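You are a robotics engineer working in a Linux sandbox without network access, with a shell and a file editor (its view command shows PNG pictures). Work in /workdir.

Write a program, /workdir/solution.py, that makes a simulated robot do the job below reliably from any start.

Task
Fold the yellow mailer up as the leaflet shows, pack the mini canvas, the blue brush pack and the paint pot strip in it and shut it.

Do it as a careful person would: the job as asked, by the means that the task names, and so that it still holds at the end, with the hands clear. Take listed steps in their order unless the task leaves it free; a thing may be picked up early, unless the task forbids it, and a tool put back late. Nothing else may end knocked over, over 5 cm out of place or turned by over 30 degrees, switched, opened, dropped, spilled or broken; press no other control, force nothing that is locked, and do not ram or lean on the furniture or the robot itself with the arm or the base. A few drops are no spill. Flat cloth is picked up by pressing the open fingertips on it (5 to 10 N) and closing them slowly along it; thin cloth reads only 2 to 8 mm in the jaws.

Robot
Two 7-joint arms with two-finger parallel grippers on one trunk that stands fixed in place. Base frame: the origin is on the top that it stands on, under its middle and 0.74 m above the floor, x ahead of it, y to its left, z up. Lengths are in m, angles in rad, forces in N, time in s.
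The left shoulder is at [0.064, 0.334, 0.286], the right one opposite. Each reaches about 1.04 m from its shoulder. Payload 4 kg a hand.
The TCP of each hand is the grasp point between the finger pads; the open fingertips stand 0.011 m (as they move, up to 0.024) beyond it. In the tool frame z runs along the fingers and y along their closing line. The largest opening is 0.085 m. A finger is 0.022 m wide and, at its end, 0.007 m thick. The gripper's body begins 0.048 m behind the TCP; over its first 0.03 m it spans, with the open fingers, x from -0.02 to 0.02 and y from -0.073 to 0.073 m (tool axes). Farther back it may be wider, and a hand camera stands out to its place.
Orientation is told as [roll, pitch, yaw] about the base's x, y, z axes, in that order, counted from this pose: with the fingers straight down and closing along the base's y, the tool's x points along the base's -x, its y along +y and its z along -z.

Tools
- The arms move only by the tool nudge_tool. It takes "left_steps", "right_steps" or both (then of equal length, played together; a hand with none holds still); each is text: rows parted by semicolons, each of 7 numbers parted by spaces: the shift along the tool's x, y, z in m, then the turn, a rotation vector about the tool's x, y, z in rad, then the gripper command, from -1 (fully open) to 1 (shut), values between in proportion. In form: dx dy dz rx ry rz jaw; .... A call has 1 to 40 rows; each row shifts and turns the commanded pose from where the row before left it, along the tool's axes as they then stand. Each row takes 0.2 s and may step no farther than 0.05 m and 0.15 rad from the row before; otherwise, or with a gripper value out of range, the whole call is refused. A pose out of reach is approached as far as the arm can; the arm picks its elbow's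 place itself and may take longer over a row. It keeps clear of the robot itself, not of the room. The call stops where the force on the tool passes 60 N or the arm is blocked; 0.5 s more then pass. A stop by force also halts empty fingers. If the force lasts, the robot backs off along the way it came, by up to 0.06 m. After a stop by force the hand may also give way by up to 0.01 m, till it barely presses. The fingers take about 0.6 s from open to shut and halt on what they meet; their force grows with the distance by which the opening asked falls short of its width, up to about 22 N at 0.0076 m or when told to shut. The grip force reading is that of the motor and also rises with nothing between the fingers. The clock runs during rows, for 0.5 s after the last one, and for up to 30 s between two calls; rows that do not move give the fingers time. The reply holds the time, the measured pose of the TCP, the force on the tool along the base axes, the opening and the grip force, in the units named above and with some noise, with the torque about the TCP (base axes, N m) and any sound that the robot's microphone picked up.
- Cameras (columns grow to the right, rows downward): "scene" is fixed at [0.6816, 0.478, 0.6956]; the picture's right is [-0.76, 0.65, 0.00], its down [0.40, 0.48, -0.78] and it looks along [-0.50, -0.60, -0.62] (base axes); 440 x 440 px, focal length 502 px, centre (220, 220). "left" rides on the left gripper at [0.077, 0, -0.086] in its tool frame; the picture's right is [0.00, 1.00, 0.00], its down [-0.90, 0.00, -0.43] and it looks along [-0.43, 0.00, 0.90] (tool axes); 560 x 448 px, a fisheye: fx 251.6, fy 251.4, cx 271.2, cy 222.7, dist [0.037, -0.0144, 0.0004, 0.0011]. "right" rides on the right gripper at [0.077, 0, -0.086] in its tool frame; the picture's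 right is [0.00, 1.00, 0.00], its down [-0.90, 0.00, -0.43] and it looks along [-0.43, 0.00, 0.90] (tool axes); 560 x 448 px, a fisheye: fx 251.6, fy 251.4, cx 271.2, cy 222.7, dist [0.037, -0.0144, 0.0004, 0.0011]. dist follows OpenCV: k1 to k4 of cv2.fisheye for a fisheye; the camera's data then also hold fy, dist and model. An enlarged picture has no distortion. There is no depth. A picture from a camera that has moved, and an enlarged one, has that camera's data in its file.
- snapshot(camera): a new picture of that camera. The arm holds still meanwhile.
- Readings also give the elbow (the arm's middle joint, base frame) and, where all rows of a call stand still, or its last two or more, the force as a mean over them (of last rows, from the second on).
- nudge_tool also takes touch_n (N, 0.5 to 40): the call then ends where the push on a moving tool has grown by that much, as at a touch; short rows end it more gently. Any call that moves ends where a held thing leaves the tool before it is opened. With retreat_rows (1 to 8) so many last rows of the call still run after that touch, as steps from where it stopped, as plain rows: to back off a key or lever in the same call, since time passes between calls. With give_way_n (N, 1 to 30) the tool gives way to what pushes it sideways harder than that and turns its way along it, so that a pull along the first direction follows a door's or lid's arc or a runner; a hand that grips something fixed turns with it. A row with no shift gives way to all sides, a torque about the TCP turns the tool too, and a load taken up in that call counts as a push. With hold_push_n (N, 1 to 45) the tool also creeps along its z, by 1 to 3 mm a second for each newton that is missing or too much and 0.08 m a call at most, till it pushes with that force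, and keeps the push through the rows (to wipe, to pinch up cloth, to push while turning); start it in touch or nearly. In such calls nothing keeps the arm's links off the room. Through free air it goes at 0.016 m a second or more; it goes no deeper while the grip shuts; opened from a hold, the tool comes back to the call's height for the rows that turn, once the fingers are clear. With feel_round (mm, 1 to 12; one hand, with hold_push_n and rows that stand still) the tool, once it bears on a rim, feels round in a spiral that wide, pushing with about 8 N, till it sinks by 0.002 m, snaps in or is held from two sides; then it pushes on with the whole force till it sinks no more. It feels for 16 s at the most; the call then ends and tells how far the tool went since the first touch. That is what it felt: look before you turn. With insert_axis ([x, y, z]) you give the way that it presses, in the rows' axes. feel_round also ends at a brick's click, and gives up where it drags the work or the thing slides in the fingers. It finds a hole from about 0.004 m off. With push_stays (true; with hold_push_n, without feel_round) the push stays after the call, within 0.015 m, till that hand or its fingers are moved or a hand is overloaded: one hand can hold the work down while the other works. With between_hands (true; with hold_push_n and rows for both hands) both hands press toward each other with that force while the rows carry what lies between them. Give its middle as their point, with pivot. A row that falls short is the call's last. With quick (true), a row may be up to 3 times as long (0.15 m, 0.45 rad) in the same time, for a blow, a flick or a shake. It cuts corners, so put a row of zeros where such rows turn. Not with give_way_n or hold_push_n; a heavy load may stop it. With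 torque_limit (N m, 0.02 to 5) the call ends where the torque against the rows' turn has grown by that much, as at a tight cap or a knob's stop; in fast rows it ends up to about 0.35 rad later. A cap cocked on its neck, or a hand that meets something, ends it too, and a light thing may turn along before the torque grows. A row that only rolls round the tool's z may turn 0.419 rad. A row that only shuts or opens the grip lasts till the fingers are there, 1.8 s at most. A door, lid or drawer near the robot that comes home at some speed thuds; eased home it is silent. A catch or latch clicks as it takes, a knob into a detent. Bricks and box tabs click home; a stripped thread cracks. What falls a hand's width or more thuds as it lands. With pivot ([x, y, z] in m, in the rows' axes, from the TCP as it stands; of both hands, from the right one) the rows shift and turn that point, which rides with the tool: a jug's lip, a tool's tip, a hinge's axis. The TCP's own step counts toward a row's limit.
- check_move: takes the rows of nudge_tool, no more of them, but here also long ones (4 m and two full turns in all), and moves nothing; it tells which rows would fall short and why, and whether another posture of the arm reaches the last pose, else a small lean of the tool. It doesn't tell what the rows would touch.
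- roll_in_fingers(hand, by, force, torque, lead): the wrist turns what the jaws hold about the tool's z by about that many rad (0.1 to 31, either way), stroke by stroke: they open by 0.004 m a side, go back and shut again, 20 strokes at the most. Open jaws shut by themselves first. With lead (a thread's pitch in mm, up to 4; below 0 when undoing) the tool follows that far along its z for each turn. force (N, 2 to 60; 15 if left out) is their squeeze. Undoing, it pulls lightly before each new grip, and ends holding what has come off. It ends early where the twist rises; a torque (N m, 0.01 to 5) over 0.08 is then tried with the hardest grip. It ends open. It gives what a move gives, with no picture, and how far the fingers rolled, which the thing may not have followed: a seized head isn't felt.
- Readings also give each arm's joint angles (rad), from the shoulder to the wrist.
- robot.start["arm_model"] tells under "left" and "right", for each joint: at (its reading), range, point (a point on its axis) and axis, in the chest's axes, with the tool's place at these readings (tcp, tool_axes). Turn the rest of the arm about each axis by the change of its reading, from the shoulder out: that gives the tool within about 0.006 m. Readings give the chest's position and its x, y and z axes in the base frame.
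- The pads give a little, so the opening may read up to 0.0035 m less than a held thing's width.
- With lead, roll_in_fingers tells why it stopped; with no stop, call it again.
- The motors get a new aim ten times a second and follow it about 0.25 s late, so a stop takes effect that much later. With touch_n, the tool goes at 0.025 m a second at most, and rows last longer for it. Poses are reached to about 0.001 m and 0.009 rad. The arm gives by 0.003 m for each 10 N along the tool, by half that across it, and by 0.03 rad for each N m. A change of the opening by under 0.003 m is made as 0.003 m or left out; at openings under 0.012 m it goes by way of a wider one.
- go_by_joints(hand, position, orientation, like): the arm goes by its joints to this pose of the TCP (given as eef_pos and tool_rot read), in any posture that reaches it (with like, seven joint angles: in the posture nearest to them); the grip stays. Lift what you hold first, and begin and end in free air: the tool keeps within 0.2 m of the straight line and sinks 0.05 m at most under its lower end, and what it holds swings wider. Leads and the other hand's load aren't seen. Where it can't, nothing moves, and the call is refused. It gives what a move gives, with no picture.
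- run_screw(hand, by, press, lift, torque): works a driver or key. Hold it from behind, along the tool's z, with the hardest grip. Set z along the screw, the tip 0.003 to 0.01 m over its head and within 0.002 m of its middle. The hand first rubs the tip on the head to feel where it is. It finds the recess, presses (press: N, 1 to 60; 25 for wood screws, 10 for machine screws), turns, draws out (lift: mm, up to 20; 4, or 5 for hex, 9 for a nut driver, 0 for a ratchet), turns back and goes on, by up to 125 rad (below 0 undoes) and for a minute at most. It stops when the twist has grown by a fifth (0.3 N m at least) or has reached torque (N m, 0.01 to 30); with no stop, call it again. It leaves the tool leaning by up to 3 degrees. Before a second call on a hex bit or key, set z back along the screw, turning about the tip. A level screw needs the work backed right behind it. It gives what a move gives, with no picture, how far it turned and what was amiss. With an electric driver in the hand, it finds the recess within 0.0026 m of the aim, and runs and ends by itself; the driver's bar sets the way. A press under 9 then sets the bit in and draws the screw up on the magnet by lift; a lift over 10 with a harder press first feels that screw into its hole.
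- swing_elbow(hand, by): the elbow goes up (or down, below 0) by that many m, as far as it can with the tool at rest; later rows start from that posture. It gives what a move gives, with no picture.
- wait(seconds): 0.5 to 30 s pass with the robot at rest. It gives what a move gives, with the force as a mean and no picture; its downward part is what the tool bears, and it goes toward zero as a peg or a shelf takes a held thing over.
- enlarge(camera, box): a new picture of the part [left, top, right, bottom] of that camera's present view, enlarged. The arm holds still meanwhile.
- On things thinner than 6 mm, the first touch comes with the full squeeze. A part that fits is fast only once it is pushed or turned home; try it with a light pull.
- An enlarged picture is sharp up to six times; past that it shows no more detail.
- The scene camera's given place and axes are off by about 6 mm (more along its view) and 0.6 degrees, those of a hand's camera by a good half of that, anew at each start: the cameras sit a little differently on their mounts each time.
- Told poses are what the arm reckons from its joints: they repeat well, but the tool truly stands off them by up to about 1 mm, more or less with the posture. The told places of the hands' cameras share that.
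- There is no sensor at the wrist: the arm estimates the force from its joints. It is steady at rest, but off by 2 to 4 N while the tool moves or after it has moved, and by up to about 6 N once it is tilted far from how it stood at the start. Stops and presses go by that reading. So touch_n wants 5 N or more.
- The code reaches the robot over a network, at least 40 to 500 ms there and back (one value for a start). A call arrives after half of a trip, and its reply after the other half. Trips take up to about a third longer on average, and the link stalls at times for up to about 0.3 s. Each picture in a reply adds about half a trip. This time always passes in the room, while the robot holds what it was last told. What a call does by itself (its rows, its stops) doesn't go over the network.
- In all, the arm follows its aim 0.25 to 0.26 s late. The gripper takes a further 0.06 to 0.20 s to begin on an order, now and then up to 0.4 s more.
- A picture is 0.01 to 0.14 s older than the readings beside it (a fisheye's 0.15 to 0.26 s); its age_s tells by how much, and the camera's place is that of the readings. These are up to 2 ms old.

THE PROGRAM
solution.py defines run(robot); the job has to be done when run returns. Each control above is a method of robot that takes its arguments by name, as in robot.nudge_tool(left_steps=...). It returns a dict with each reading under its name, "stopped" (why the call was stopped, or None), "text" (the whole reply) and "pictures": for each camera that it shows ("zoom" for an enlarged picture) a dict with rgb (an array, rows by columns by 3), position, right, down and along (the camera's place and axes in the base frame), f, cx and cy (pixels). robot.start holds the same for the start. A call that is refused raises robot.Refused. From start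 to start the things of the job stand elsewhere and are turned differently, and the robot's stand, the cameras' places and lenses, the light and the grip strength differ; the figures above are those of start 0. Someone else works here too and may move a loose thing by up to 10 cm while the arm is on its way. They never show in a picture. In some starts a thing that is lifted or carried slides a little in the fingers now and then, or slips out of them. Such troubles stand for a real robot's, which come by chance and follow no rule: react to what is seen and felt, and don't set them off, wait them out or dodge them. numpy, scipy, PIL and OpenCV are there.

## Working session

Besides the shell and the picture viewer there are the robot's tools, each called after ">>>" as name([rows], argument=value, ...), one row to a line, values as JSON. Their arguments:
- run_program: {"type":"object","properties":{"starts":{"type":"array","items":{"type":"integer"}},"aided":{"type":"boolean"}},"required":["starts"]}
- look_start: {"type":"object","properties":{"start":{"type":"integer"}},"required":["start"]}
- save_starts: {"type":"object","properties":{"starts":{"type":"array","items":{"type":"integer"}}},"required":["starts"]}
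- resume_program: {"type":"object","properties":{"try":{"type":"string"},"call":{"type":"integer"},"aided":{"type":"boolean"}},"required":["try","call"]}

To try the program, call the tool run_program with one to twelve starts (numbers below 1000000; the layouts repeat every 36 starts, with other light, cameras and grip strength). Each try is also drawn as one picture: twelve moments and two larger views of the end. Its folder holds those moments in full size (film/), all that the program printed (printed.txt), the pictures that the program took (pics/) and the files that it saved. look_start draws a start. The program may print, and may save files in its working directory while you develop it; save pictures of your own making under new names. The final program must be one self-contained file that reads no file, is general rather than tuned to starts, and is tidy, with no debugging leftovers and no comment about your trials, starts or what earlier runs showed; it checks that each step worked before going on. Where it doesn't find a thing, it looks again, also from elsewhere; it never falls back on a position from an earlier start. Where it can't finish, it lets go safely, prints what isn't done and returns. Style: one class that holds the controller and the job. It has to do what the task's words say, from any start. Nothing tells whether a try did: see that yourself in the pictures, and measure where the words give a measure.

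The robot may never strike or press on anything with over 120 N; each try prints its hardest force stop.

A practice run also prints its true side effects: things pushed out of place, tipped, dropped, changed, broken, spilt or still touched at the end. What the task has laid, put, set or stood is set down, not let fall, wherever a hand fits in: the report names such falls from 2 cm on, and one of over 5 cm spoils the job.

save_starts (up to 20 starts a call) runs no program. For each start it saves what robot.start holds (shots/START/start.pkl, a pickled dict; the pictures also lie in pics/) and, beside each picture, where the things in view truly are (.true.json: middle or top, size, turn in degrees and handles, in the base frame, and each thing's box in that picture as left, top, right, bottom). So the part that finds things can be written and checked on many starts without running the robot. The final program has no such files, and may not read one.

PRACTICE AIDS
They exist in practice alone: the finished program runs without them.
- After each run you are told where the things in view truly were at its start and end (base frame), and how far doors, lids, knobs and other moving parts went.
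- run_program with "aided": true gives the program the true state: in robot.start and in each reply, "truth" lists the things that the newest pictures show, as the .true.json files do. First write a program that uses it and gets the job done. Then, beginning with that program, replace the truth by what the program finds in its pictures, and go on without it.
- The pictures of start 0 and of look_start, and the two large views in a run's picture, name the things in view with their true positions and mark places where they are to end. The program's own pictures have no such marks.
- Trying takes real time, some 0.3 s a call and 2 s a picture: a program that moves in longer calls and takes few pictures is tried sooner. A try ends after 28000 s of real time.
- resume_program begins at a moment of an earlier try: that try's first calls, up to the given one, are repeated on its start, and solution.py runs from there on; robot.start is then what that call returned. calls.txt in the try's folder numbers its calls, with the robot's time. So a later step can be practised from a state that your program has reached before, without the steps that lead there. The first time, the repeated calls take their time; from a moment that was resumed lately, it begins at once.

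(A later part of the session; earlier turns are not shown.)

```bash
cd /workdir; wc dev/job.py; sed -n 1,420p dev/job.py
```

```text
 1402  8943 73440 dev/job.py
"""Folds the yellow mailer, packs the three art things in it and shuts it.

The mailer's frame has its origin under the middle of the floor, y toward the lid and x along the front wall.
A pose is (TCP position, tool axes, opening); a place on the table is (x, y, yaw).
"""
import contextlib
import itertools
import re

import cv2
import numpy as np
from scipy.optimize import least_squares
from scipy.spatial import cKDTree
from scipy.spatial.transform import Rotation

DEG = np.pi / 180
EX, EY, EZ = np.eye(3)
OPEN = 0.085
UPPER_ARM = 0.42
FOREARM = 0.315
WRIST = 0.31
REACH = 0.72
FINGER = 0.011
HALF = 0.0015
LOW = 0.07
HIGH = 0.32
GIVE = 0.0005
CELL = 0.005
HAND = {1: 'left', -1: 'right'}
SIDE = {'left': 1, 'right': -1}
SHOULDER = {'left': np.array([0.064, 0.334, 0.286]), 'right': np.array([0.064, -0.334, 0.286])}
RECTANGLE = np.array([[1, 1], [-1, 1], [-1, -1], [1, -1]])
PILLARS = np.array([[0, 0], [0.062, 0.334], [0.062, -0.334]])
LID_CREASE = np.array([0, 0.0653, 0.0764])
ITEMS = {'mini canvas': (0.080, 0.054, 0.016),
         'blue brush pack': (0.140, 0.034, 0.016),
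         'paint pot strip': (0.143, 0.027, 0.018)}
TABLE_RGB = np.array([102, 118, 132])
TABLE_HUE = (-0.25, 0.02)
CARD_HUE = (1.37, 0.52)
# Where the left hand looks over the table from, mirrored for the right one: x, y and the yaw in degrees.
STATIONS = [(0.35, 0.52, 0), (0.36, 0.17, 0), (0.30, -0.04, -90), (0.27, -0.04, -160)]
# The table, the card and the brush pack as grounds for an item: colour, and how many mm of it show round the item.
GROUNDS = [((80, 92, 106), 9), ((140, 105, 35), 9), ((40, 55, 85), 1)]
# The way of the fingertip that rolls a side wall: x and z in mm, the hand's lean in degrees, the opening in mm.
ROLL = [(190, 90, 45, 83), (158, 120, 45, 83), (124, 132, 45, 83), (88, 134, 45, 83), (64, 127, 45, 83),
        (50, 115, 45, 83), (38, 93, 32, 82), (36.5, 66, 15, 73), (44, 46.5, 0, 62), (53.4, 34, 0, 52.6),
        (61.5, 27, 0, 44.5), (68, 25, 0, 38), (75, 24, 0, 31), (82, 24, 0, 24), (89, 25, 0, 17), (95, 26, 0, 10),
        (105, 27, 0, 0)]
# Balls that fill the hand: x and y from the fingertips' middle, height over them, radius.
HULL = np.array([(0, 0.05, 0.055, 0.024), (0, -0.05, 0.055, 0.024), (0, 0.05, 0.09, 0.026), (0, -0.05, 0.09, 0.026),
                 (0.077, 0, 0.105, 0.032), (0.07, 0, 0.16, 0.04), (-0.035, 0, 0.12, 0.032), (0, 0, 0.15, 0.048),
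                 (0, 0, 0.22, 0.048), (0, 0, 0.29, 0.052)])


# ---- geometry ----

def turn(vector):
    return Rotation.from_rotvec(vector).as_matrix()


def wrap(angle):
    return (angle + np.pi) % (2 * np.pi) - np.pi


def first(row):
    return row[0]


def unit(vector):
    return np.asarray(vector, float) / np.linalg.norm(vector)


def tilted(a, b, degrees):
    """The direction a, swung by so many degrees toward b."""
    return np.asarray(a) * np.cos(degrees * DEG) + np.asarray(b) * np.sin(degrees * DEG)


def tool_axes(along, camera):
    z = unit(along)
    x = unit(camera - z * (z @ camera))
    return np.column_stack([x, np.cross(z, x), z])


def tip_reach(width):
    """How far the fingertips stand beyond the TCP at this opening."""
    return np.sqrt(0.0575 ** 2 - (width / 2 - 0.0057) ** 2) - 0.033


def placed(place, points):
    """Points of a thing's own frame in the base frame."""
    return np.asarray(points) @ turn(EZ * place[2]).T + [place[0], place[1], 0]


def moved(pose, old, new):
    """The pose carried along with a thing that goes from one place to another."""
    return placed([*new[:2], new[2] - old[2]], pose[0] - [*old[:2], 0]), turn(EZ * (new[2] - old[2])) @ pose[1], pose[2]


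def raised(pose, height):
    return (np.array([*pose[0][:2], max(height, pose[0][2])]), *pose[1:])


def above(pose, gap):
    return (pose[0] + EZ * gap, *pose[1:])


def grid(centre, half, step):
    x, y = (np.arange(-(h // step), h // step + 1) * step for h in np.broadcast_to(half, 2))
    return np.stack(np.meshgrid(centre[0] + x, centre[1] + y, indexing='ij'), -1)


def lifted(cells, height):
    return np.concatenate([cells, np.full((*cells.shape[:-1], 1), height)], -1)


def blank():
    """The mailer's panels, each with its parent, a point of its crease, the crease's axis and points of its rim."""
    def whole(half):
        return half + [(-x, y) for x, y in half[::-1]]

    front = [(0, -127.5), (8, -130.5), (11, -138.5), (99.8, -138.5), (99.8, -64)]
    ear = [(99.8, 67), (159.4, 67), (159.4, 120.5), (133, 134.5), (99.8, 137)]
    inner = [(185.1, -61.5), (258, -58), (260, -34), (258, -15), (258, 15), (260, 34), (258, 58), (185.1, 61.5)]
    wing = [(92, 143), (112, 147), (130, 159), (144.5, 175), (158, 195), (158, 234), (92, 257)]
    panels = {
        'floor': (None, (0, 0), (0, 0), whole([(103.4, -64), (103.4, 64)])),
        'front': ('floor', (0, -64), (0, -1), whole(front)),
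        'back': ('floor', (0, 64), (0, 1), whole([(99.8, 64), (99.8, 138.9)])),
        'lid': ('back', (0, 138.9), (0, 1), whole([(92, 138.9), (92, 263.6)])),
        'tuck': ('lid', (0, 263.6), (0, 1), whole([(87.4, 263.6), (87.4, 312), (81.5, 326.5), (67, 332)]))}
    for side in HAND:
        for name, parent, crease, rim in (
                ('front ear', 'front', 99.8, [(x, -y) for x, y in ear]),
                ('back ear', 'back', 99.8, ear),
                ('outer', 'floor', 103.4, [(103.4, -65.5), (178.3, -65.5), (178.3, 65.5), (103.4, 65.5)]),
                ('top', ('outer', side), 178.3, [(178.3, -65.5), (185.1, -65.5), (185.1, 65.5), (178.3, 65.5)]),
                ('inner', ('top', side), 185.1, inner),
                ('wing', 'lid', 92, wing)):
            panels[name, side] = (parent, (side * crease, 0), (side, 0), [(side * x, y) for x, y in rim])
    for name, (parent, crease, out, corners) in panels.items():
        corners = lifted(np.array(corners) / 1000, 0)
        rim = np.vstack([np.linspace(a, b, int(np.linalg.norm(b - a) / 0.007) + 2)
                         for a, b in zip(corners, np.roll(corners, -1, 0)) if np.any(a != b)])
        panels[name] = (parent, np.array([*crease, 0]) / 1000, np.cross([*out, 0], EZ), rim)
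    return panels


PANELS = blank()


def rims(place, angles, eye=EZ):
    """The rim of each panel, on the face that is turned to the eye."""
    frames, result = {None: (turn(EZ * place[2]), np.array([*place[:2], HALF]))}, []
    folds = turn([panel[2] * angles[name] * DEG for name, panel in PANELS.items()])
    for fold, (name, (parent, crease, _, rim)) in zip(folds, PANELS.items()):
        axes, origin = frames[parent]
        axes, origin = frames[name] = axes @ fold, origin + axes @ (crease - fold @ crease)
        result.append(origin + (rim + EZ * np.copysign(HALF, (eye - origin) @ axes[:, 2])) @ axes.T)
    return result


def spots(place, angles, shares):
    """Points spread over the panels, at these shares of the way from their middles to their rims."""
    return np.vstack([rim.mean(0) + share * (rim[::5] - rim.mean(0))
                      for rim in rims(place, angles) for share in shares])


# ---- pictures ----

def project(picture, points, mount):
    """Where these points show in the picture; mount is the camera's shift and turn from its told pose."""
    axes = np.column_stack([picture['right'], picture['down'], picture['along']])
    seen = ((points - picture['position']) @ axes - mount[:3]) @ turn(mount[3:])
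    off = np.hypot(seen[..., 0], seen[..., 1]) + 1e-9
    angle = np.arctan2(off, seen[..., 2])
    if 'dist' in picture:
        radius = angle * np.polyval([*picture['dist'][::-1], 1], np.minimum(angle, 1.4) ** 2)
    else:
        radius = np.tan(np.minimum(angle, 1.4))
    focal = [picture['f'], picture.get('fy', picture['f'])]
    return seen[..., :2] * (radius / off)[..., None] * focal + [picture['cx'] - 0.5, picture['cy'] - 0.5]


def sample(image, pixels):
    return cv2.remap(image, pixels.astype(np.float32), None, cv2.INTER_LINEAR)


def hues(rgb):
    """Warmth, green tint and brightness, on a scale on which the light only adds a constant."""
    return np.log(rgb + 4) @ np.float32([[1, -0.6, 0], [0, 1.2, 0.8], [-1, -0.6, 0]])


def white_balance(images):
    """The gains that give the table its usual colour; it is the hue that has the card's hue at the right distance."""
    rgb = np.vstack([cv2.resize(np.float32(image), (140, 112), interpolation=cv2.INTER_AREA) for image in images])
    rgb = rgb[rgb.max(2) > 0.4 * np.percentile(rgb, 90)]
    casts = grid((0, 0), (0.9, 0.25), 0.02).reshape(-1, 2)
    tree = cKDTree(hues(rgb)[:, :2] * [0.5, 1])
    table, card = (tree.query_ball_point((casts + hue) * [0.5, 1], radius, return_length=True)
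                   for hue, radius in ((TABLE_HUE, 0.03), (CARD_HUE, 0.05)))
    cast = casts[np.argmax(table * (card + 10) / (1 + np.sum((casts / [0.5, 0.15]) ** 2, 1)))]
    return np.float32(TABLE_RGB / np.median(rgb[tree.query_ball_point((cast + TABLE_HUE) * [0.5, 1], 0.04)], 0))


def classify(picture, gains):
    """Adds to a picture how yellow each pixel is, and which pixels show card, the blue table or something pale."""
    rgb = cv2.GaussianBlur(np.float32(picture['rgb']) * gains, (0, 0), 0.8)
    warmth, tint, _ = hues(rgb).transpose(2, 0, 1)
    card = (warmth > 0.6) & (tint > 0.27)
    plain = (abs(tint) < 0.12) & (rgb[..., 2] > 56)
    table = plain & (abs(warmth + 0.2) < 0.35)
    table &= warmth < np.percentile(np.r_[warmth[table], 0], 25) + 0.22
    pale = plain & ~table & (abs(warmth - 0.2) < 0.45) & (rgb[..., 1] > np.median(np.r_[rgb[table][:, 1], 100]))
    return dict(picture, colour=rgb, tone=rgb @ np.float32([0.5, 0.5, -1]),
                card=np.float32(card), table=np.float32(table), pale=np.float32(pale))


def outlines(picture, place, angles, mount):
    parts = rims(place, angles, picture['position'])
    return np.split(project(picture, np.vstack(parts), mount), np.cumsum([len(part) for part in parts[:-1]]))


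def filled(shape, polygons):
    mask = np.zeros(shape, np.uint8)
    for polygon in polygons:
        cv2.fillPoly(mask, [np.int32(np.round(polygon * 8))], 1, shift=3)
    return mask


def card_edges(picture, polygons, reach):
    """Seeks card against table across the expected silhouette: at which rim points, their normals, and the edge."""
    points = np.vstack(polygons)
    before, after = (np.vstack([np.roll(polygon, k, 0) for polygon in polygons]) - points for k in (1, -1))
    normals = (before - after)[:, ::-1] * [1, -1]
    normals /= np.linalg.norm(normals, axis=1, keepdims=True) + 1e-9
    across = points[:, None] + normals[:, None] * np.array([-6, -2.5, 2.5, 6])[:, None]
    covered = sample(filled(picture['tone'].shape, polygons), across).astype(int)
    outer = (abs(covered @ [1, 1, -1, -1]) == 2) & (np.sum(before * after, 1) < -1)
    normals *= (covered[:, 1] - covered[:, 2])[:, None]
    steps = np.arange(-reach - 3, reach + 4)
    lines = points[:, None] + normals[:, None] * steps[:, None]
    card, table = sample(picture['card'], lines), sample(cv2.dilate(picture['table'], np.ones((5, 5))), lines)
    drop = -np.gradient(sample(picture['tone'], lines), axis=1)
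    fits = (card[:, :-6] > 0.9) & (card[:, 6:] < 0.1) & (table[:, 6:] > 0.9)
    fits &= drop[:, 3:-3] >= np.maximum(drop[:, 2:-4], drop[:, 4:-2])
    score = fits * drop[:, 3:-3] / (1 + abs(steps[3:-3]) / reach)
    found = np.flatnonzero(outer & (score.max(1) > 4))
    best = score[found].argmax(1) + 3
    a, b, c = (drop[found, best + k] for k in (-1, 0, 1))
    offset = steps[best] + (c - a) / (2 * (2 * b - a - c) + 1e-6)
    return found, normals[found], points[found] + normals[found] * offset[:, None]


def pattern(name, x, y, base):
    """The colours of an item's top and of what it lies on at this height, at these places of its own frame (mm)."""
    ground, margin = GROUNDS[np.searchsorted([0.001, 0.03], base)]
    rgb = np.zeros((*x.shape, 3), np.float32) + np.float32(ground)
    length, width, _ = np.array(ITEMS[name]) * 500
    top = (abs(x) < length) & (abs(y) < width)
    if name == 'mini canvas':
        rgb[top] = 235, 230, 215
        rgb[np.hypot(abs(x) - 14, (y + 4) / 1.3) < 9] = 235, 205, 105
        rgb[np.hypot(np.minimum(abs(x - 2), abs(abs(x + 1) - 27)), (y - 12) / 1.6) < 4.5] = 115, 120, 85
    elif name == 'blue brush pack':
        rgb[top] = 50, 88, 145
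        rgb[(abs(x + 36) < 27) & (abs(y) < 10) | (abs(x - 32) < 31) & (abs(y) < 5)] = 115, 128, 160
    else:
        for k, colour in enumerate(((230, 205, 80), (92, 122, 178), (105, 145, 82), (225, 152, 148), (228, 228, 215))):
            rgb[np.hypot(x - 29 * (k - 2), y) < width] = colour
    return rgb, (abs(x) < length + margin) & (abs(y) < width + margin)


def match(name, view, cells, yaws, base):
    """The best likeness of an item in a view from above, and its place."""
    def soft(rgb):
        return hues(cv2.GaussianBlur(rgb, (0, 0), max(0.0025 / step, 0.85)))

    step, best = cells[1, 0, 0] - cells[0, 0, 0], (0, np.zeros(3))
    view, own = soft(view), grid((0, 0), ITEMS[name][0] / 2 + 0.012, step)
    for yaw in yaws:
        rgb, mask = pattern(name, *(own @ turn(EZ * yaw)[:2, :2] * 1000).transpose(2, 0, 1), base)
        score = cv2.matchTemplate(view, soft(rgb), cv2.TM_CCOEFF_NORMED, mask=np.float32(mask))
        score[~(abs(score) <= 1)] = 0
        row, column = np.unravel_index(score.argmax(), score.shape)
        if score[row, column] > best[0]:
            best = score[row, column], np.r_[cells[row + len(own) // 2, column + len(own) // 2], yaw]
    return best


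class Packer:
    def __init__(self, robot):
        self.robot = robot
        self.state = robot.start
        self.aim = {hand: self.pose(hand) for hand in SIDE}
        self.anchors = {}
        self.clicks = 0
        self.mounts = dict.fromkeys(('left', 'right', 'scene'), np.zeros(6))
        self.gains = dict.fromkeys(self.mounts, 1)
        self.place = np.array([0.25, 0.0, 0.0])
        self.angles = dict.fromkeys(PANELS, 0.0)
        self.slack = {}
        self.items = {}
        self.missed = []
        self.cells = grid((0.27, 0), (0.45, 0.95), CELL)
        self.free = self.tall = self.zone = np.zeros(self.cells.shape[:2], bool)
        self.stands = np.zeros((0, 2))
        self.wall = 0.56
        self.edge = self.sites = self.dock = None
        self.stack = 0.0

    # ---- arms ----

    def call(self, name, **arguments):
        reply = getattr(self.robot, name)(**arguments)
        if 'left_eef_pos' in reply:
            self.state = reply
        self.clicks += sum(line.count('click') for line in reply['text'].splitlines() if line.startswith('heard'))
        return reply

    def pose(self, hand):
        axes = Rotation.from_euler('xyz', self.state[hand + '_tool_rot']).as_matrix() @ np.diag([-1., 1, -1])
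        return np.array(self.state[hand + '_eef_pos']), axes, min(self.state[hand + '_gripper_width'], OPEN)

    def resync(self, hand):
        self.aim[hand] = self.pose(hand)[:2] + self.aim[hand][2:]

    @staticmethod
    def divide(start, way, step):
        """The way in pieces that are short enough for one row each."""
        poses = [start]
        for q, to, width in way:
            p, axes, _ = poses[-1]
            spin = Rotation.from_matrix(axes.T @ to).as_rotvec()
            n = max(1, int(np.ceil(max(np.linalg.norm(q - p) / step, np.linalg.norm(spin) / 0.14))))
            poses += [(p + (q - p) * k / n, axes @ turn(spin * k / n), width) for k in range(1, n + 1)]
        return poses[1:]

    @staticmethod
    def rows(poses):
        return ';'.join('%.6f %.6f %.6f %.6f %.6f %.6f %.3f' % (
            *(axes.T @ (q - p)), *Rotation.from_matrix(axes.T @ to).as_rotvec(), 1 - 2 * width / OPEN)
            for (p, axes, _), (q, to, width) in zip(poses, poses[1:]))

    def move(self, hand, way, step=0.045, **options):
        """Takes the hand through these poses, or with touch_n up to a touch; tells whether it touched."""
        self.anchors.pop(hand, None)
        way = self.divide(self.aim[hand], way, step)
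        while way:
            part, way = way[:40], way[40:]
            reply = self.call('nudge_tool', **{hand + '_steps': self.rows([self.aim[hand]] + part)}, **options)
            self.aim[hand], stop = part[-1], reply['stopped']
            if not stop and 'out of reach' not in reply['text']:
                continue
            self.resync(hand)
            if not stop:
                if np.linalg.norm(self.aim[hand][0] - part[-1][0]) > 0.008:
                    raise RuntimeError('the %s hand fell short' % hand)
                way = self.divide(self.aim[hand], way, 0.045)
            elif 'left the tool' in stop:
                row = re.search(r'row (\d+)', stop)
                way = self.divide(self.aim[hand], part[int(row.group(1)) - 1 if row else -1:] + way, 0.045)
            elif 'touch_n' in options:
                return True
            else:
                raise RuntimeError('the %s hand was %s' % (hand, stop))
        return False

    def shift(self, hand, by, **options):
        p, axes, width = self.aim[hand]
        return self.move(hand, [(p + by, axes, width)], **options)

    def grip(self, hand, width):
        self.move(hand, [(*self.aim[hand][:2], width)])

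    @staticmethod
    def polar(hand, pose):
        """The wrist's distance and bearing from the shoulder, the height, the yaw from that bearing, the lean."""
        p, axes, _ = pose
        wrist = p - WRIST * axes[:, 2] - SHOULDER[hand]
        bearing = np.arctan2(wrist[1], wrist[0])
        lean = np.cross(-EZ, axes[:, 2])
        lean *= np.arccos(np.clip(-axes[2, 2], -1, 1)) / (np.linalg.norm(lean) + 1e-12)
        x = turn(-lean) @ axes[:, 0]
        return np.array([np.hypot(*wrist[:2]), bearing, p[2], wrap(np.arctan2(x[1], x[0]) - bearing), *lean[:2]])

    def swing(self, hand, start, end, bulge=0.0, inward=0.0, twist=0.0):
        """A way that takes the wrist round its shoulder and never turns it through its stop.

        It keeps off the wall and the other shoulder, and does not come down beside a thing that stands on the table.
        Midway the wrist is farther out by `bulge`, and the hand leans inward and is twisted by the other two.
        """
        a, b = self.polar(hand, start), self.polar(hand, end)
        wound = -SIDE[hand] * sum(self.state[hand + '_joint angles'][4::2])
        a[3] = wound + wrap(a[3] - wound)
        n = int(max(abs(bulge) / 0.015, inward / 0.02, *np.abs(b - a) / [0.04, 0.08, 0.04, 0.12, 0.12, 0.12])) + 1
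        way = []
        for share in np.arange(1, n) / n:
            radius, bearing, height, yaw, *lean = a + share * (b - a)
            hump, flat = np.minimum(1, np.sin(share * np.pi) * np.array([1, 1.6]))
            radius = np.clip(radius + bulge * hump, min(radius, 0.28), max(radius, 0.66))
            axes = turn([*lean, 0]) @ tool_axes(-EZ, tilted(EX, EY, (yaw + twist * flat + bearing) / DEG))
            axes = turn(inward * flat * tilted(EY, -EX, bearing / DEG)) @ axes
            p = SHOULDER[hand] + radius * tilted(EX, EY, bearing / DEG) + WRIST * axes[:, 2]
            away = (p - SHOULDER[HAND[-SIDE[hand]]]) * [1, 1, 0]
            p += unit(away) * max(0, 0.16 - np.linalg.norm(away))
            p[0] = min(p[0], 0.5, self.wall - 0.145)
            room = np.linalg.norm(self.stands - p[:2], axis=1).min(initial=1)
            p[2] = np.clip(HIGH + 0.1 - room, height, max(a[2], b[2])) + 0.03 * inward * flat
            way.append((p, axes, end[2]))
        return self.divide(start, way + [end], 0.045)

    def rise(self, hand, height):
        """Takes the hand straight up to this height, or as high as the arm reaches there."""
        p, axes, _ = self.aim[hand]
        wrist = p - WRIST * axes[:, 2] - SHOULDER[hand]
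        height = min(height, p[2] - wrist[2] + np.sqrt(max(0, REACH ** 2 - wrist[:2] @ wrist[:2])))
        if self.pose(hand)[0][2] < height - 0.003:
            self.move(hand, [raised(self.aim[hand], height)])
        self.resync(hand)
```

```bash
cd /workdir; sed -n 420,900p dev/job.py
```

```text
        self.resync(hand)

    def descent(self, hand, pose, over):
        """The way across at the height `over` and down to the pose, slowly at the end."""
        way = self.swing(hand, self.aim[hand], raised(pose, over))
        if pose[0][2] < over:
            way += [raised(pose, min(pose[0][2] + gap, over)) for gap in (0.03, 0.02, 0.01, 0)]
        return way

    def travel(self, hand, pose, over):
        self.rise(hand, over)
        self.move(hand, self.descent(hand, pose, over))

    def reaches(self, hand, way):
        way = self.divide(self.aim[hand], way, 0.046)
        way = [self.aim[hand]] + way[::-(len(way) // 40 + 1)][::-1]
        return 'every row is in reach' in self.call('check_move', **{hand + '_steps': self.rows(way)})['text']

    def raise_elbow(self, hand):
        """Brings the elbow back over the line from the shoulder to the wrist where it has drifted off."""
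        bearing = self.polar(hand, self.aim[hand])[1]
        if abs((self.state[hand + '_elbow'] - SHOULDER[hand]) @ tilted(EY, -EX, bearing / DEG)) > 0.06:
            self.call('swing_elbow', hand=hand, by=0.3)

    def unwind(self, hand):
        """Gives the arm its plain posture again where the upper arm is twisted or the wrist flipped; for free air."""
        self.raise_elbow(hand)
        joints = self.state[hand + '_joint angles']
        if abs(joints[2]) > 0.4 or joints[5] < 0:
            _, bearing, _, yaw, *_ = self.polar(hand, self.aim[hand])
            with contextlib.suppress(self.robot.Refused):
                self.call('go_by_joints', hand=hand, position=self.state[hand + '_eef_pos'],
                          orientation=self.state[hand + '_tool_rot'],
                          like=[-SIDE[hand] * bearing, 0.2, 0, 1.55, 0, 1.4, -SIDE[hand] * yaw])
            self.resync(hand)

    def hover(self, hand, x, y, height=HIGH, yaw=0):
        """Brings the open hand upright over this point, its camera on the side given by yaw."""
        pose = np.array([x, y, height]), tool_axes(-EZ, tilted(EX, EY, yaw)), OPEN
        if np.linalg.norm(self.aim[hand][0] - pose[0]) + np.linalg.norm(self.aim[hand][1] - pose[1]) > 0.03:
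            self.rise(hand, height)
            flipped = self.state[hand + '_joint angles'][5] < 0
            if flipped and not self.reaches(hand, self.descent(hand, pose, height)):
                self.unwind(hand)
            self.travel(hand, pose, height)
            self.unwind(hand)

    def park(self, hand):
        self.hover(hand, 0.35, SIDE[hand] * 0.52)

    def withdraw(self, hand):
        """Takes the hand up and aside, to where its camera still sees the mailer."""
        self.hover(hand, 0.38, self.place[1] + SIDE[hand] * 0.3)

    def both(self, action):
        """Does this with both hands, first with the one that is farther over on the other's side."""
        for hand in sorted(SIDE, key=lambda hand: SIDE[hand] * self.aim[hand][0][1]):
            action(hand)

    def press(self, hand, force):
        """Presses straight down and keeps pressing till the hand is moved again."""
        self.call('nudge_tool', **{hand + '_steps': self.rows([self.aim[hand]] * 9)},
                  hold_push_n=force, push_stays=True, insert_axis=list(-self.aim[hand][1][2]))
        p, axes, width = self.aim[hand]
        self.aim[hand] = np.r_[p[:2], self.pose(hand)[0][2] - force * GIVE], axes, width

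    def at(self, tips, along, camera, width=0.0):
        """The pose with the middle of the fingertips at this point; all in the mailer's frame."""
        axes = turn(EZ * self.place[2]) @ tool_axes(along, np.asarray(camera, float))
        return placed(self.place, tips) - tip_reach(width) * axes[:, 2], axes, width

    def approach(self, hand, pose, over=0.20):
        """Goes above a pose on the mailer, looks again and comes down to it."""
        before = self.place
        self.travel(hand, raised(pose, over), over)
        self.raise_elbow(hand)
        self.locate()
        self.travel(hand, moved(pose, before, self.place), over)

    # ---- seeing the mailer ----

    def snapshot(self, camera):
        if camera != 'scene':
            return self.classified(self.call('snapshot', camera=camera)['pictures'][camera], camera)
        whole = self.robot.start['pictures']['scene']
        pixels = project(whole, spots(self.place, self.angles, [1.8]), self.mounts[camera])
        corners = np.clip([pixels.min(0) - 10, pixels.max(0) + 10], 0, whole['rgb'].shape[1::-1])
        reply = self.call('enlarge', camera=camera, box=[int(value) for value in corners.flat])
        return self.classified(reply['pictures']['zoom'], camera)

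    def classified(self, picture, camera):
        return classify(dict(picture, camera=camera), self.gains[camera])

    def balanced(self, pictures):
        """Sets the colours of these pictures right, and of all later ones from the same cameras."""
        for camera in {picture['camera'] for picture in pictures}:
            self.gains[camera] = white_balance([picture['rgb'] for picture in pictures if picture['camera'] == camera])
        return [self.classified(picture, picture['camera']) for picture in pictures]

    def shown(self, pictures, layer, points):
        return np.array([sample(picture[layer], project(picture, points, self.mounts[picture['camera']]))
                         for picture in pictures])

    def search(self, pictures, half, yaws):
        """Puts the model where it covers the most card and the least table."""
        for step in (0.03, 0.01):
            own, centres = spots(np.zeros(3), self.angles, [0.8]), grid(self.place, half, step).reshape(-1, 2)
            scores = []
            for yaw in self.place[2] + yaws:
                points = placed([0, 0, yaw], own) + lifted(centres, 0)[:, None]
                card, table = (self.shown(pictures, layer, points) for layer in ('card', 'table'))
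                scores.append((card - table).sum((0, 2)))
            k, centre = np.unravel_index(np.argmax(scores), np.shape(scores))
            self.place = np.r_[centres[centre], wrap(self.place[2] + yaws[k])]
            half, yaws = 0.035, np.arange(-9, 10, 3) * DEG

    def fit(self, pictures, cameras=()):
        """Moves the model, and these cameras, till its silhouette lies on the edges in the pictures."""
        scale = np.r_[0.03, 0.03, 0.15, list(self.slack.values()), np.tile([0.004] * 3 + [0.007] * 3, len(cameras))]

        def model(change):
            shift, folds, mounts = np.split(change * scale, [3, 3 + len(self.slack)])
            angles = {name: self.angles[name] + by for name, by in zip(self.slack, folds)}
            mounts = {name: self.mounts[name] + by for name, by in zip(cameras, mounts.reshape(-1, 6))}
            return self.place + shift, {**self.angles, **angles}, {**self.mounts, **mounts}

        def polygons(change):
            place, angles, mounts = model(change)
            return [outlines(picture, place, angles, mounts[picture['camera']]) for picture in pictures]

        def residuals(change):
            miss = np.concatenate([np.sum((np.vstack(shape)[found] - edge) * normals, 1)
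                                   for shape, (found, normals, edge) in zip(polygons(change), edges)])
            return np.r_[miss / np.sqrt(1 + (4 * miss / reach) ** 2) / 2, change]

        change = np.zeros(len(scale))
        for reach in (40, 32, 16, 8, 4) if cameras else (16, 8, 4):
            edges = [card_edges(picture, shape, reach) for picture, shape in zip(pictures, polygons(change))]
            change = least_squares(residuals, change, max_nfev=6, x_scale='jac').x
        self.place, self.angles, self.mounts = model(change)
        return sum(len(found) for found, _, _ in edges)

    def mismatch(self, pictures, angles):
        """How many pixels show card outside the model's silhouette or table inside it."""
        total = 0
        for picture in pictures:
            polygons = outlines(picture, self.place, angles, self.mounts[picture['camera']])
            total += np.where(filled(picture['tone'].shape, polygons), picture['table'], picture['card']).sum()
        return total

    def locate(self, loose=True):
        """Fits the model to new pictures of all cameras; a loose mailer that is not there is sought round about."""
        for wide in (False, True):
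            pictures = [self.snapshot(camera) for camera in self.mounts]
            points = spots(self.place, self.angles, [0.8])[None]
            table, card = (self.shown(pictures, layer, points).sum() for layer in ('table', 'card'))
            if wide or loose and table > 0.15 * card:
                self.search(pictures, 0.3 if wide else 0.13, np.arange(-48, 49, 12) * DEG)
            if self.fit(pictures) >= 25 or not loose:
                return pictures
        raise RuntimeError('the mailer is not in sight')

    def expect(self, angles, slack=5):
        self.angles = {**self.angles, **angles}
        self.slack.update(dict.fromkeys(angles, slack))

    def measure(self, name, expected):
        """The angle at which this panel is seen; the expected one where the pictures allow it."""
        self.expect({name: expected})
        pictures = self.locate(loose=False)
        trials = np.r_[self.angles[name], np.arange(0, 121, 10)]
        costs = np.array([self.mismatch(pictures, {**self.angles, name: angle}) for angle in trials])
        if costs[0] > costs.min() + np.clip(0.08 * np.ptp(costs), 100, 300):
            self.expect({name: trials[costs.argmin()]})
            self.fit(pictures)
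        return self.angles[name]

    # ---- seeing the table and the items ----

    def find(self, name, picture, centre, half, base=0.0):
        """How surely and where an item is seen within `half` of the centre, lying at this height; 1 is sure enough."""
        def seek(cells, yaws):
            points = lifted(cv2.resize(cells, None, fx=2, fy=2), base + ITEMS[name][2])
            view = self.shown([picture], 'colour', points)[0]
            if faint:
                card, table = (self.shown([picture], layer, points)[0] > 0 for layer in ('card', 'table'))
                view[card] = np.median(view[table], 0) if table.any() else 0
            return match(name, cv2.resize(view, cells.shape[1::-1], interpolation=cv2.INTER_AREA), cells, yaws, base)

        faint = name == 'blue brush pack' and not base  # blue on blue, which card in the view would outshine
        likeness, place = seek(grid(centre, np.add(half, 0.085), CELL), np.arange(0, 360, 10) * DEG)
        if likeness < 0.4:
            return 0, place
        likeness, place = seek(grid(place, ITEMS[name][0] / 2 + 0.022, 0.0015), place[2] + np.arange(-9, 10, 1.5) * DEG)
        return likeness / (0.58 if faint else 0.7), place

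    def views(self, stations):
        pictures = []
        for side, hand in HAND.items():
            for x, y, yaw in stations:
                self.hover(hand, x, side * y, yaw=side * yaw)
                pictures.append(self.snapshot(hand))
            self.park(hand)
        return pictures

    def find_item(self, name, pictures):
        """Looks for an item on the table or the flat card: round its last place if it has one, else everywhere."""
        def region(picture):
            return (self.items[name], 0.12) if name in self.items else ((0.25, picture['position'][1]), 0.35)

        sure, place = max((self.find(name, picture, *region(picture), base)
                           for picture in pictures for base in (0, 2 * HALF)), key=first)
        if sure > 1:
            self.items[name] = place

    def pixels(self, points):
        return ((points[:, :2] - self.cells[0, 0]) / CELL)[:, ::-1]

    def footprint(self, polygons, margin=0.0):
        mask = filled(self.free.shape, [self.pixels(polygon) for polygon in polygons])
        return cv2.distanceTransform(1 - mask, cv2.DIST_L2, 5) * CELL <= margin

    @staticmethod
    def corners(name, place):
        return placed(place, lifted(RECTANGLE * ITEMS[name][:2] / 2, 0))

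    def map_table(self, pictures):
        """Notes where the table is bare, where tall things stand on it, where it ends and whether a wall is there."""
        points = lifted(self.cells, 0)
        table, card, pale = (self.shown(pictures, layer, points).max(0) > 0.5 for layer in ('table', 'card', 'pale'))
        things = rims(self.place, self.angles) + [self.corners(*item) for item in self.items.items()]
        covered = self.footprint(things, 0.025)
        self.free = cv2.morphologyEx(np.uint8(table | covered), cv2.MORPH_CLOSE, np.ones((3, 3))) > 0
        middle, floor = abs(self.cells[0, :, 1]) < 0.4, ~(table | card | pale | covered)
        ahead = (self.cells[:, 0, 0] > 0.3) & (table[:, middle].sum(1) <= floor[:, middle].sum(1) + 3)
        self.edge = self.cells[np.argmax(ahead) if ahead.any() else -1, 0, 0] - CELL / 2
        self.free &= self.cells[..., 0] < self.edge
        other = (card | pale) & ~self.free & ~table & ~covered
        self.tall = cv2.morphologyEx(np.uint8(other), cv2.MORPH_OPEN, np.ones((9, 9))) > 0
        self.stands = self.cells[self.tall & (self.cells[..., 0] > 0.2) & (self.cells[..., 0] < self.edge - 0.03)]
        behind = abs(self.cells[:, 0, 0] - self.edge - 0.015) < 0.01
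        self.wall = self.edge + 0.007 if self.tall[behind][:, middle].mean() > 0.4 else np.inf

    def survey(self):
        """Finds the flat mailer, sets the cameras right by its outline, finds the items and maps the table."""
        for hand in SIDE:
            self.rise(hand, HIGH)
        self.both(self.park)
        for aside in (0, 0.08):
            pictures = self.balanced(self.views([(x, y + aside, yaw) for x, y, yaw in STATIONS]))
            self.search(pictures[1::2], (0.2, 0.45), np.arange(0, 360, 12) * DEG)
            if self.fit(pictures + self.balanced([self.snapshot('scene')]), list(self.mounts)) >= 300:
                self.account(pictures[:2] + pictures[4:6])
                return self.map_table(pictures)
            self.mounts = dict.fromkeys(self.mounts, np.zeros(6))
        raise RuntimeError('the flat mailer was not found')

    # ---- folding ----

    def hold_down(self, hand, force, *where):
        self.approach(hand, self.at(*where))
        self.press(hand, force)
        self.anchors[hand] = force, *where

    def hold_floor(self, hand, x, y, camera, width=OPEN, force=20):
        self.hold_down(hand, force, [x, y, 0.008], -EZ, camera, width)

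    def pinch(self, hand, pose):
        """Shuts the jaws at this pose; tells whether there is card between them."""
        self.move(hand, [pose] * 4)
        return self.pose(hand)[2] > 0.0015

    def crease(self, hand, name, action, least, expected=90):
        """Works a crease till it is seen to have taken; the other hand takes hold anew if it has lost its push."""
        for _ in range(4):
            for holder, hold in list(self.anchors.items()):
                if self.state[holder + '_contact_force'][2] < 7:
                    self.resync(holder)
                    self.hold_down(holder, *hold)
            try:
                action()
                guess = expected
            except RuntimeError as trouble:
                print('Trying the fold again: %s.' % trouble)
                guess = self.angles[name]
                self.grip(hand, max(self.aim[hand][2], 0.02))
            self.rise(hand, 0.20)
            if self.measure(name, guess) >= least:
                return
        raise RuntimeError('the fold %s does not stay' % (name,))

    def flap_pose(self, hinge, out, length, angle, lean, sway=0, overlap=None, preload=None):
        """The shut fingers against a flap that has risen by this angle from the table."""
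        if overlap is None:
            overlap = np.interp(angle, [25, 70], [0.003, 0.012])
        if preload is None:
            preload = np.interp(angle, [10, 60], [0.004, 0])
        flap, along, face = tilted(out, EZ, angle), tilted(-EZ, -out, lean), tilted(-out, EZ, lean)
        edge = hinge + flap * length + HALF * tilted(-EZ, out, angle)
        tips = edge + overlap * (along if angle + lean < 90 else -flap) + (preload - FINGER) * face
        return self.at(tips + EZ * 0.007 * abs(np.sin(sway * DEG)), tilted(along, EY, sway), -face)

    def lift_edge(self, hand, hinge, out, length, start, sway=0, extra=0.0):
        """Feels for the edge of a flap, pushes a fingertip against it and raises it by friction.

        The push goes deeper by `extra` where the arm is stretched out and gives more.
        """
        self.approach(hand, self.flap_pose(hinge, out, length, start, 0, sway, -0.008, -0.008))
        self.move(hand, [self.flap_pose(hinge, out, length, start, 0, sway, preload=-0.008),
                         self.flap_pose(hinge, out, length, start, 0, sway)], step=0.004)
        nominal = self.flap_pose(hinge, out, length, start, 0, sway, preload=0)
        felt = (self.pose(hand)[0] - nominal[0]) @ turn(EZ * self.place[2]) @ out
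        hinge = hinge + out * (np.clip(felt, -0.004, 0.002) - extra)
        self.move(hand, [self.flap_pose(hinge, out, length, a, 0, sway) for a in (start, 10, 20, 30, 40) if a >= start],
                  step=0.007)

    def overbend(self, hand, arc, seconds):
        self.move(hand, arc)
        self.call('wait', seconds=seconds)
        self.move(hand, arc[-2::-1][:7])

    def fold_front_wall(self):
        hinge, length, start = np.array([-0.022, -0.064, HALF]), 0.0745, self.angles['front']
        self.lift_edge('right', hinge, -EY, length, start, extra=0.0035)
        self.overbend('right', [self.flap_pose(hinge, -EY, length, a, np.interp(a, [50, 90, 140], [0, 12, 35]))
                                for a in (*range(50, 141, 10), 153) if a > start], 8)
        self.expect({('front ear', side): -12 for side in HAND})

    def fold_front_ear(self, side):
        """Takes the ear between the jaws from above and turns it about its crease."""
        hand, start = HAND[side], self.angles['front ear', side]

        def on_ear(angle, width):
            lean = 90 - self.angles['front']
            up, ear = tilted(EZ, -EY, lean), tilted(side * EX, tilted(EY, EZ, lean), angle)
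            return self.at([side * 0.0998, -0.064, HALF] + 0.046 * up + 0.044 * ear, -up, -ear, width)

        self.approach(hand, on_ear(start, 0.05))
        if not self.pinch(hand, on_ear(start, 0)):
            raise RuntimeError('the ear is not in the jaws')
        self.move(hand, [on_ear(start, 0.0045)] * 3)
        self.overbend(hand, [on_ear(a, 0.0045) for a in (*range(10, 151, 10), 158) if a > start], 5)
        self.move(hand, [on_ear(90, 0.025)] * 2)

    def fold_back_ear(self, side, hand, sway):
        hinge, length, start = np.array([side * 0.0998, 0.095, HALF]), 0.0591, self.angles['back ear', side]
        self.lift_edge(hand, hinge, side * EX, length, start, sway)
        self.overbend(hand, [self.flap_pose(hinge, side * EX, length, a, np.interp(a, [50, 110], [0, 30]), sway)
                             for a in range(50, 161, 10) if a > start], 1)
        self.move(hand, [self.flap_pose(hinge, side * EX, length, 75, 10, sway)])

    def bend_side(self, side):
        """Bends the side's free edge till it stays up, gets under it and carries the side round the outer crease."""
        hand, out, hinge = HAND[side], side * EX, np.array([side * 0.182, 0, HALF])

        def under(angle, radius=0.118):
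            lean = np.interp(angle, [4, 25, 70], [25, 30, 45])
            corner = 0.1034 * out + radius * tilted(out, EZ, angle)
            return self.at(corner + FINGER * tilted(out, -EZ, lean), tilted(-EZ, -out, lean), out)

        self.lift_edge(hand, hinge, out, 0.076, 0)
        self.move(hand, [self.flap_pose(hinge, out, 0.076, a, 0, 0, 0.005, 0.002) for a in (50, 60)], step=0.007)
        self.move(hand, [self.at(0.279 * out + z * EZ, -EZ, out) for z in (0.05, 0.007)], step=0.025)
        arc = [under(angle) for angle in np.linspace(25, 102, 12)]
        self.move(hand, [under(4, 0.141), under(16, 0.131)] + arc, step=0.014)
        self.call('wait', seconds=2)
        self.move(hand, arc[-2::-1] + [under(25, 0.135)])
        self.expect({('top', side): 2, ('inner', side): 21}, 8)

    def raise_back_wall(self):
        """Pulls the wall up by the corner of its ear, which turns in the pinch, and keeps hold of it."""
        def on_ear(angle, width=0.0):
            along = tilted(-EZ, EY, angle / 6)
            corner = [0.0998, 0.064, HALF] + turn(EX * angle * DEG) @ [0, 0.052, 0.052]
            return self.at(corner + 0.006 * along, along, -EY, width)

        def pull(start, end, lag, drag):
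            """The mailer is dragged along a little and the wall lags behind; tells whether the wall stands."""
            self.move('left', [on_ear(angle) for angle in np.arange(end, start, -2)[::-1]])
            self.place = self.place + turn(EZ * self.place[2]) @ [0, -drag, -6 * drag]
            self.expect({'back': end - lag}, 4)
            self.locate(loose=False)
            p, _, width = self.pose('left')
            return width > 0.0015 and p[2] < on_ear(84)[0][2] and self.angles['back'] > 80

        self.expect({'lid': 0, 'tuck': 0, ('wing', 1): 0, ('wing', -1): 0}, 2)
        for _ in range(3):
            start = self.angles['back']
            self.approach('left', on_ear(start, 0.04))
            pulls = (start, 72, 13, 0.0065), (72, 93, 6, 0), (85, 95, 7, 0)
            if self.pinch('left', on_ear(start)) and any(pull(*values) for values in pulls):
                return
            self.grip('left', 0.04)
            self.rise('left', 0.20)
            self.measure('back', start)
        raise RuntimeError('the back wall did not come up')

    def roll_side(self, side):
        """One fingertip takes the inner wall over the ears and down, while the other comes to back the outer wall."""
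        hand, out = HAND[side], side * EX

        def jaws(x, z, lean, width):
            tips = x * out + z * EZ + width / 2 * tilted(out, -EZ, lean)
            return self.at(tips / 1000, tilted(-EZ, -out, lean), -EY, width / 1000)

        self.approach(hand, jaws(240, 88, 45, 83), 0.24)
        self.move(hand, [jaws(*knot) for knot in ROLL], step=0.012)
        for width in (0, 0.016):
            self.grip(hand, width)

    def lock_side(self, side):
        """Rolls a side up; the jaws bring its tabs over their slots, the palm presses them in and stays there."""
        hand, before = HAND[side], self.clicks
        for _ in range(2):
            self.roll_side(side)
            self.move(hand, [self.at([side * 0.1, 0, 0.01], -EZ, -EY, 0.016)], step=0.008)
            self.press(hand, 18)
            for light in (7, 10, 5, 12, 7):
                shut, parted = (*self.aim[hand][:2], 0), (*self.aim[hand][:2], 0.016)
                if self.clicks < before + 2:
                    self.move(hand, [shut] * 9, hold_push_n=light)
                    self.move(hand, [shut] * 6 + [parted] * 6, hold_push_n=28)
                if self.clicks >= before + 2:
                    self.expect({('outer', side): 90, ('top', side): 92, ('inner', side): 88,
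                                 ('front ear', side): 90, ('back ear', side): 90}, 0.5)
                    return self.press(hand, 28)
            self.grip(hand, 0.07)
        raise RuntimeError('the tabs of a side wall did not click home')

    def slide(self, hand, tips, camera, goal, via=()):
        """Slides the mailer to the goal by a pinch on a panel that stands upright."""
        for _ in range(4):
            if np.linalg.norm((self.place - goal) * [1, 1, 0.15]) < 0.012:
                return
            self.approach(hand, self.at(tips, -EZ, camera, 0.04))
            if self.pinch(hand, self.at(tips, -EZ, camera)):
                start, pose = self.place, self.aim[hand]
                places = np.vstack([*via, np.linspace(via[-1] if len(via) else start, goal, 6)[1:]])
                self.move(hand, [moved(pose, start, place) for place in places], step=0.02)
                self.place, via = np.array(goal), ()
            self.move(hand, [(*self.aim[hand][:2], 0.04)] * 2)
            self.rise(hand, 0.20)
            self.locate()
        raise RuntimeError('the mailer could not be slid to its place')

    def bring(self, goal):
        """Slides the mailer to the goal by its front wall."""
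        self.both(self.withdraw)
        self.locate()
        self.slide('right', [0, -0.0645, 0.04], -EX, goal)

    def fold_tray(self):
        walls, back, last = self.sites
        self.withdraw('right')
        self.hold_floor('left', 0.0, 0.042, turn(EZ * np.clip(np.pi / 2 - self.place[2], -0.25, 0.25)) @ EY)
        self.crease('right', 'front', self.fold_front_wall, 78, 86)
        self.withdraw('right')
        self.bring(walls)
        for side in (-1, 1):
            hand = HAND[side]
            self.withdraw(hand)
            self.hold_floor(HAND[-side], -side * 0.035, 0.038, -EY)
            self.crease(hand, ('front ear', side), lambda: self.fold_front_ear(side), 75)
            if self.angles['back ear', side] < 75:
                self.crease(hand, ('back ear', side), lambda: self.fold_back_ear(side, hand, 18), 75)
            self.crease(hand, ('outer', side), lambda: self.bend_side(side), 25, 45)
        self.withdraw('left')
        if back[1] > walls[1] + 0.01:
            self.bring(back)
        self.hold_floor('right', -0.025, -0.008, -EY, 0.055, 28)
        self.raise_back_wall()
        self.rise('right', 0.24)
        self.shift('left', turn(EZ * self.place[2]) @ [0, 0.015, -0.002], step=0.004)
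        self.place = np.r_[placed(self.place, [0, 0.01, 0])[:2], self.place[2]]
        self.lock_side(-1)
        self.grip('left', 0.03)
        self.rise('left', 0.24)
        if last[1] < back[1] - 0.01:
            self.slide('right', [-0.1, -0.005, 0.045], -EY, last)
            self.approach('right', self.at([-0.1, 0, 0.01], -EZ, -EY, 0.016))
            self.press('right', 28)
```

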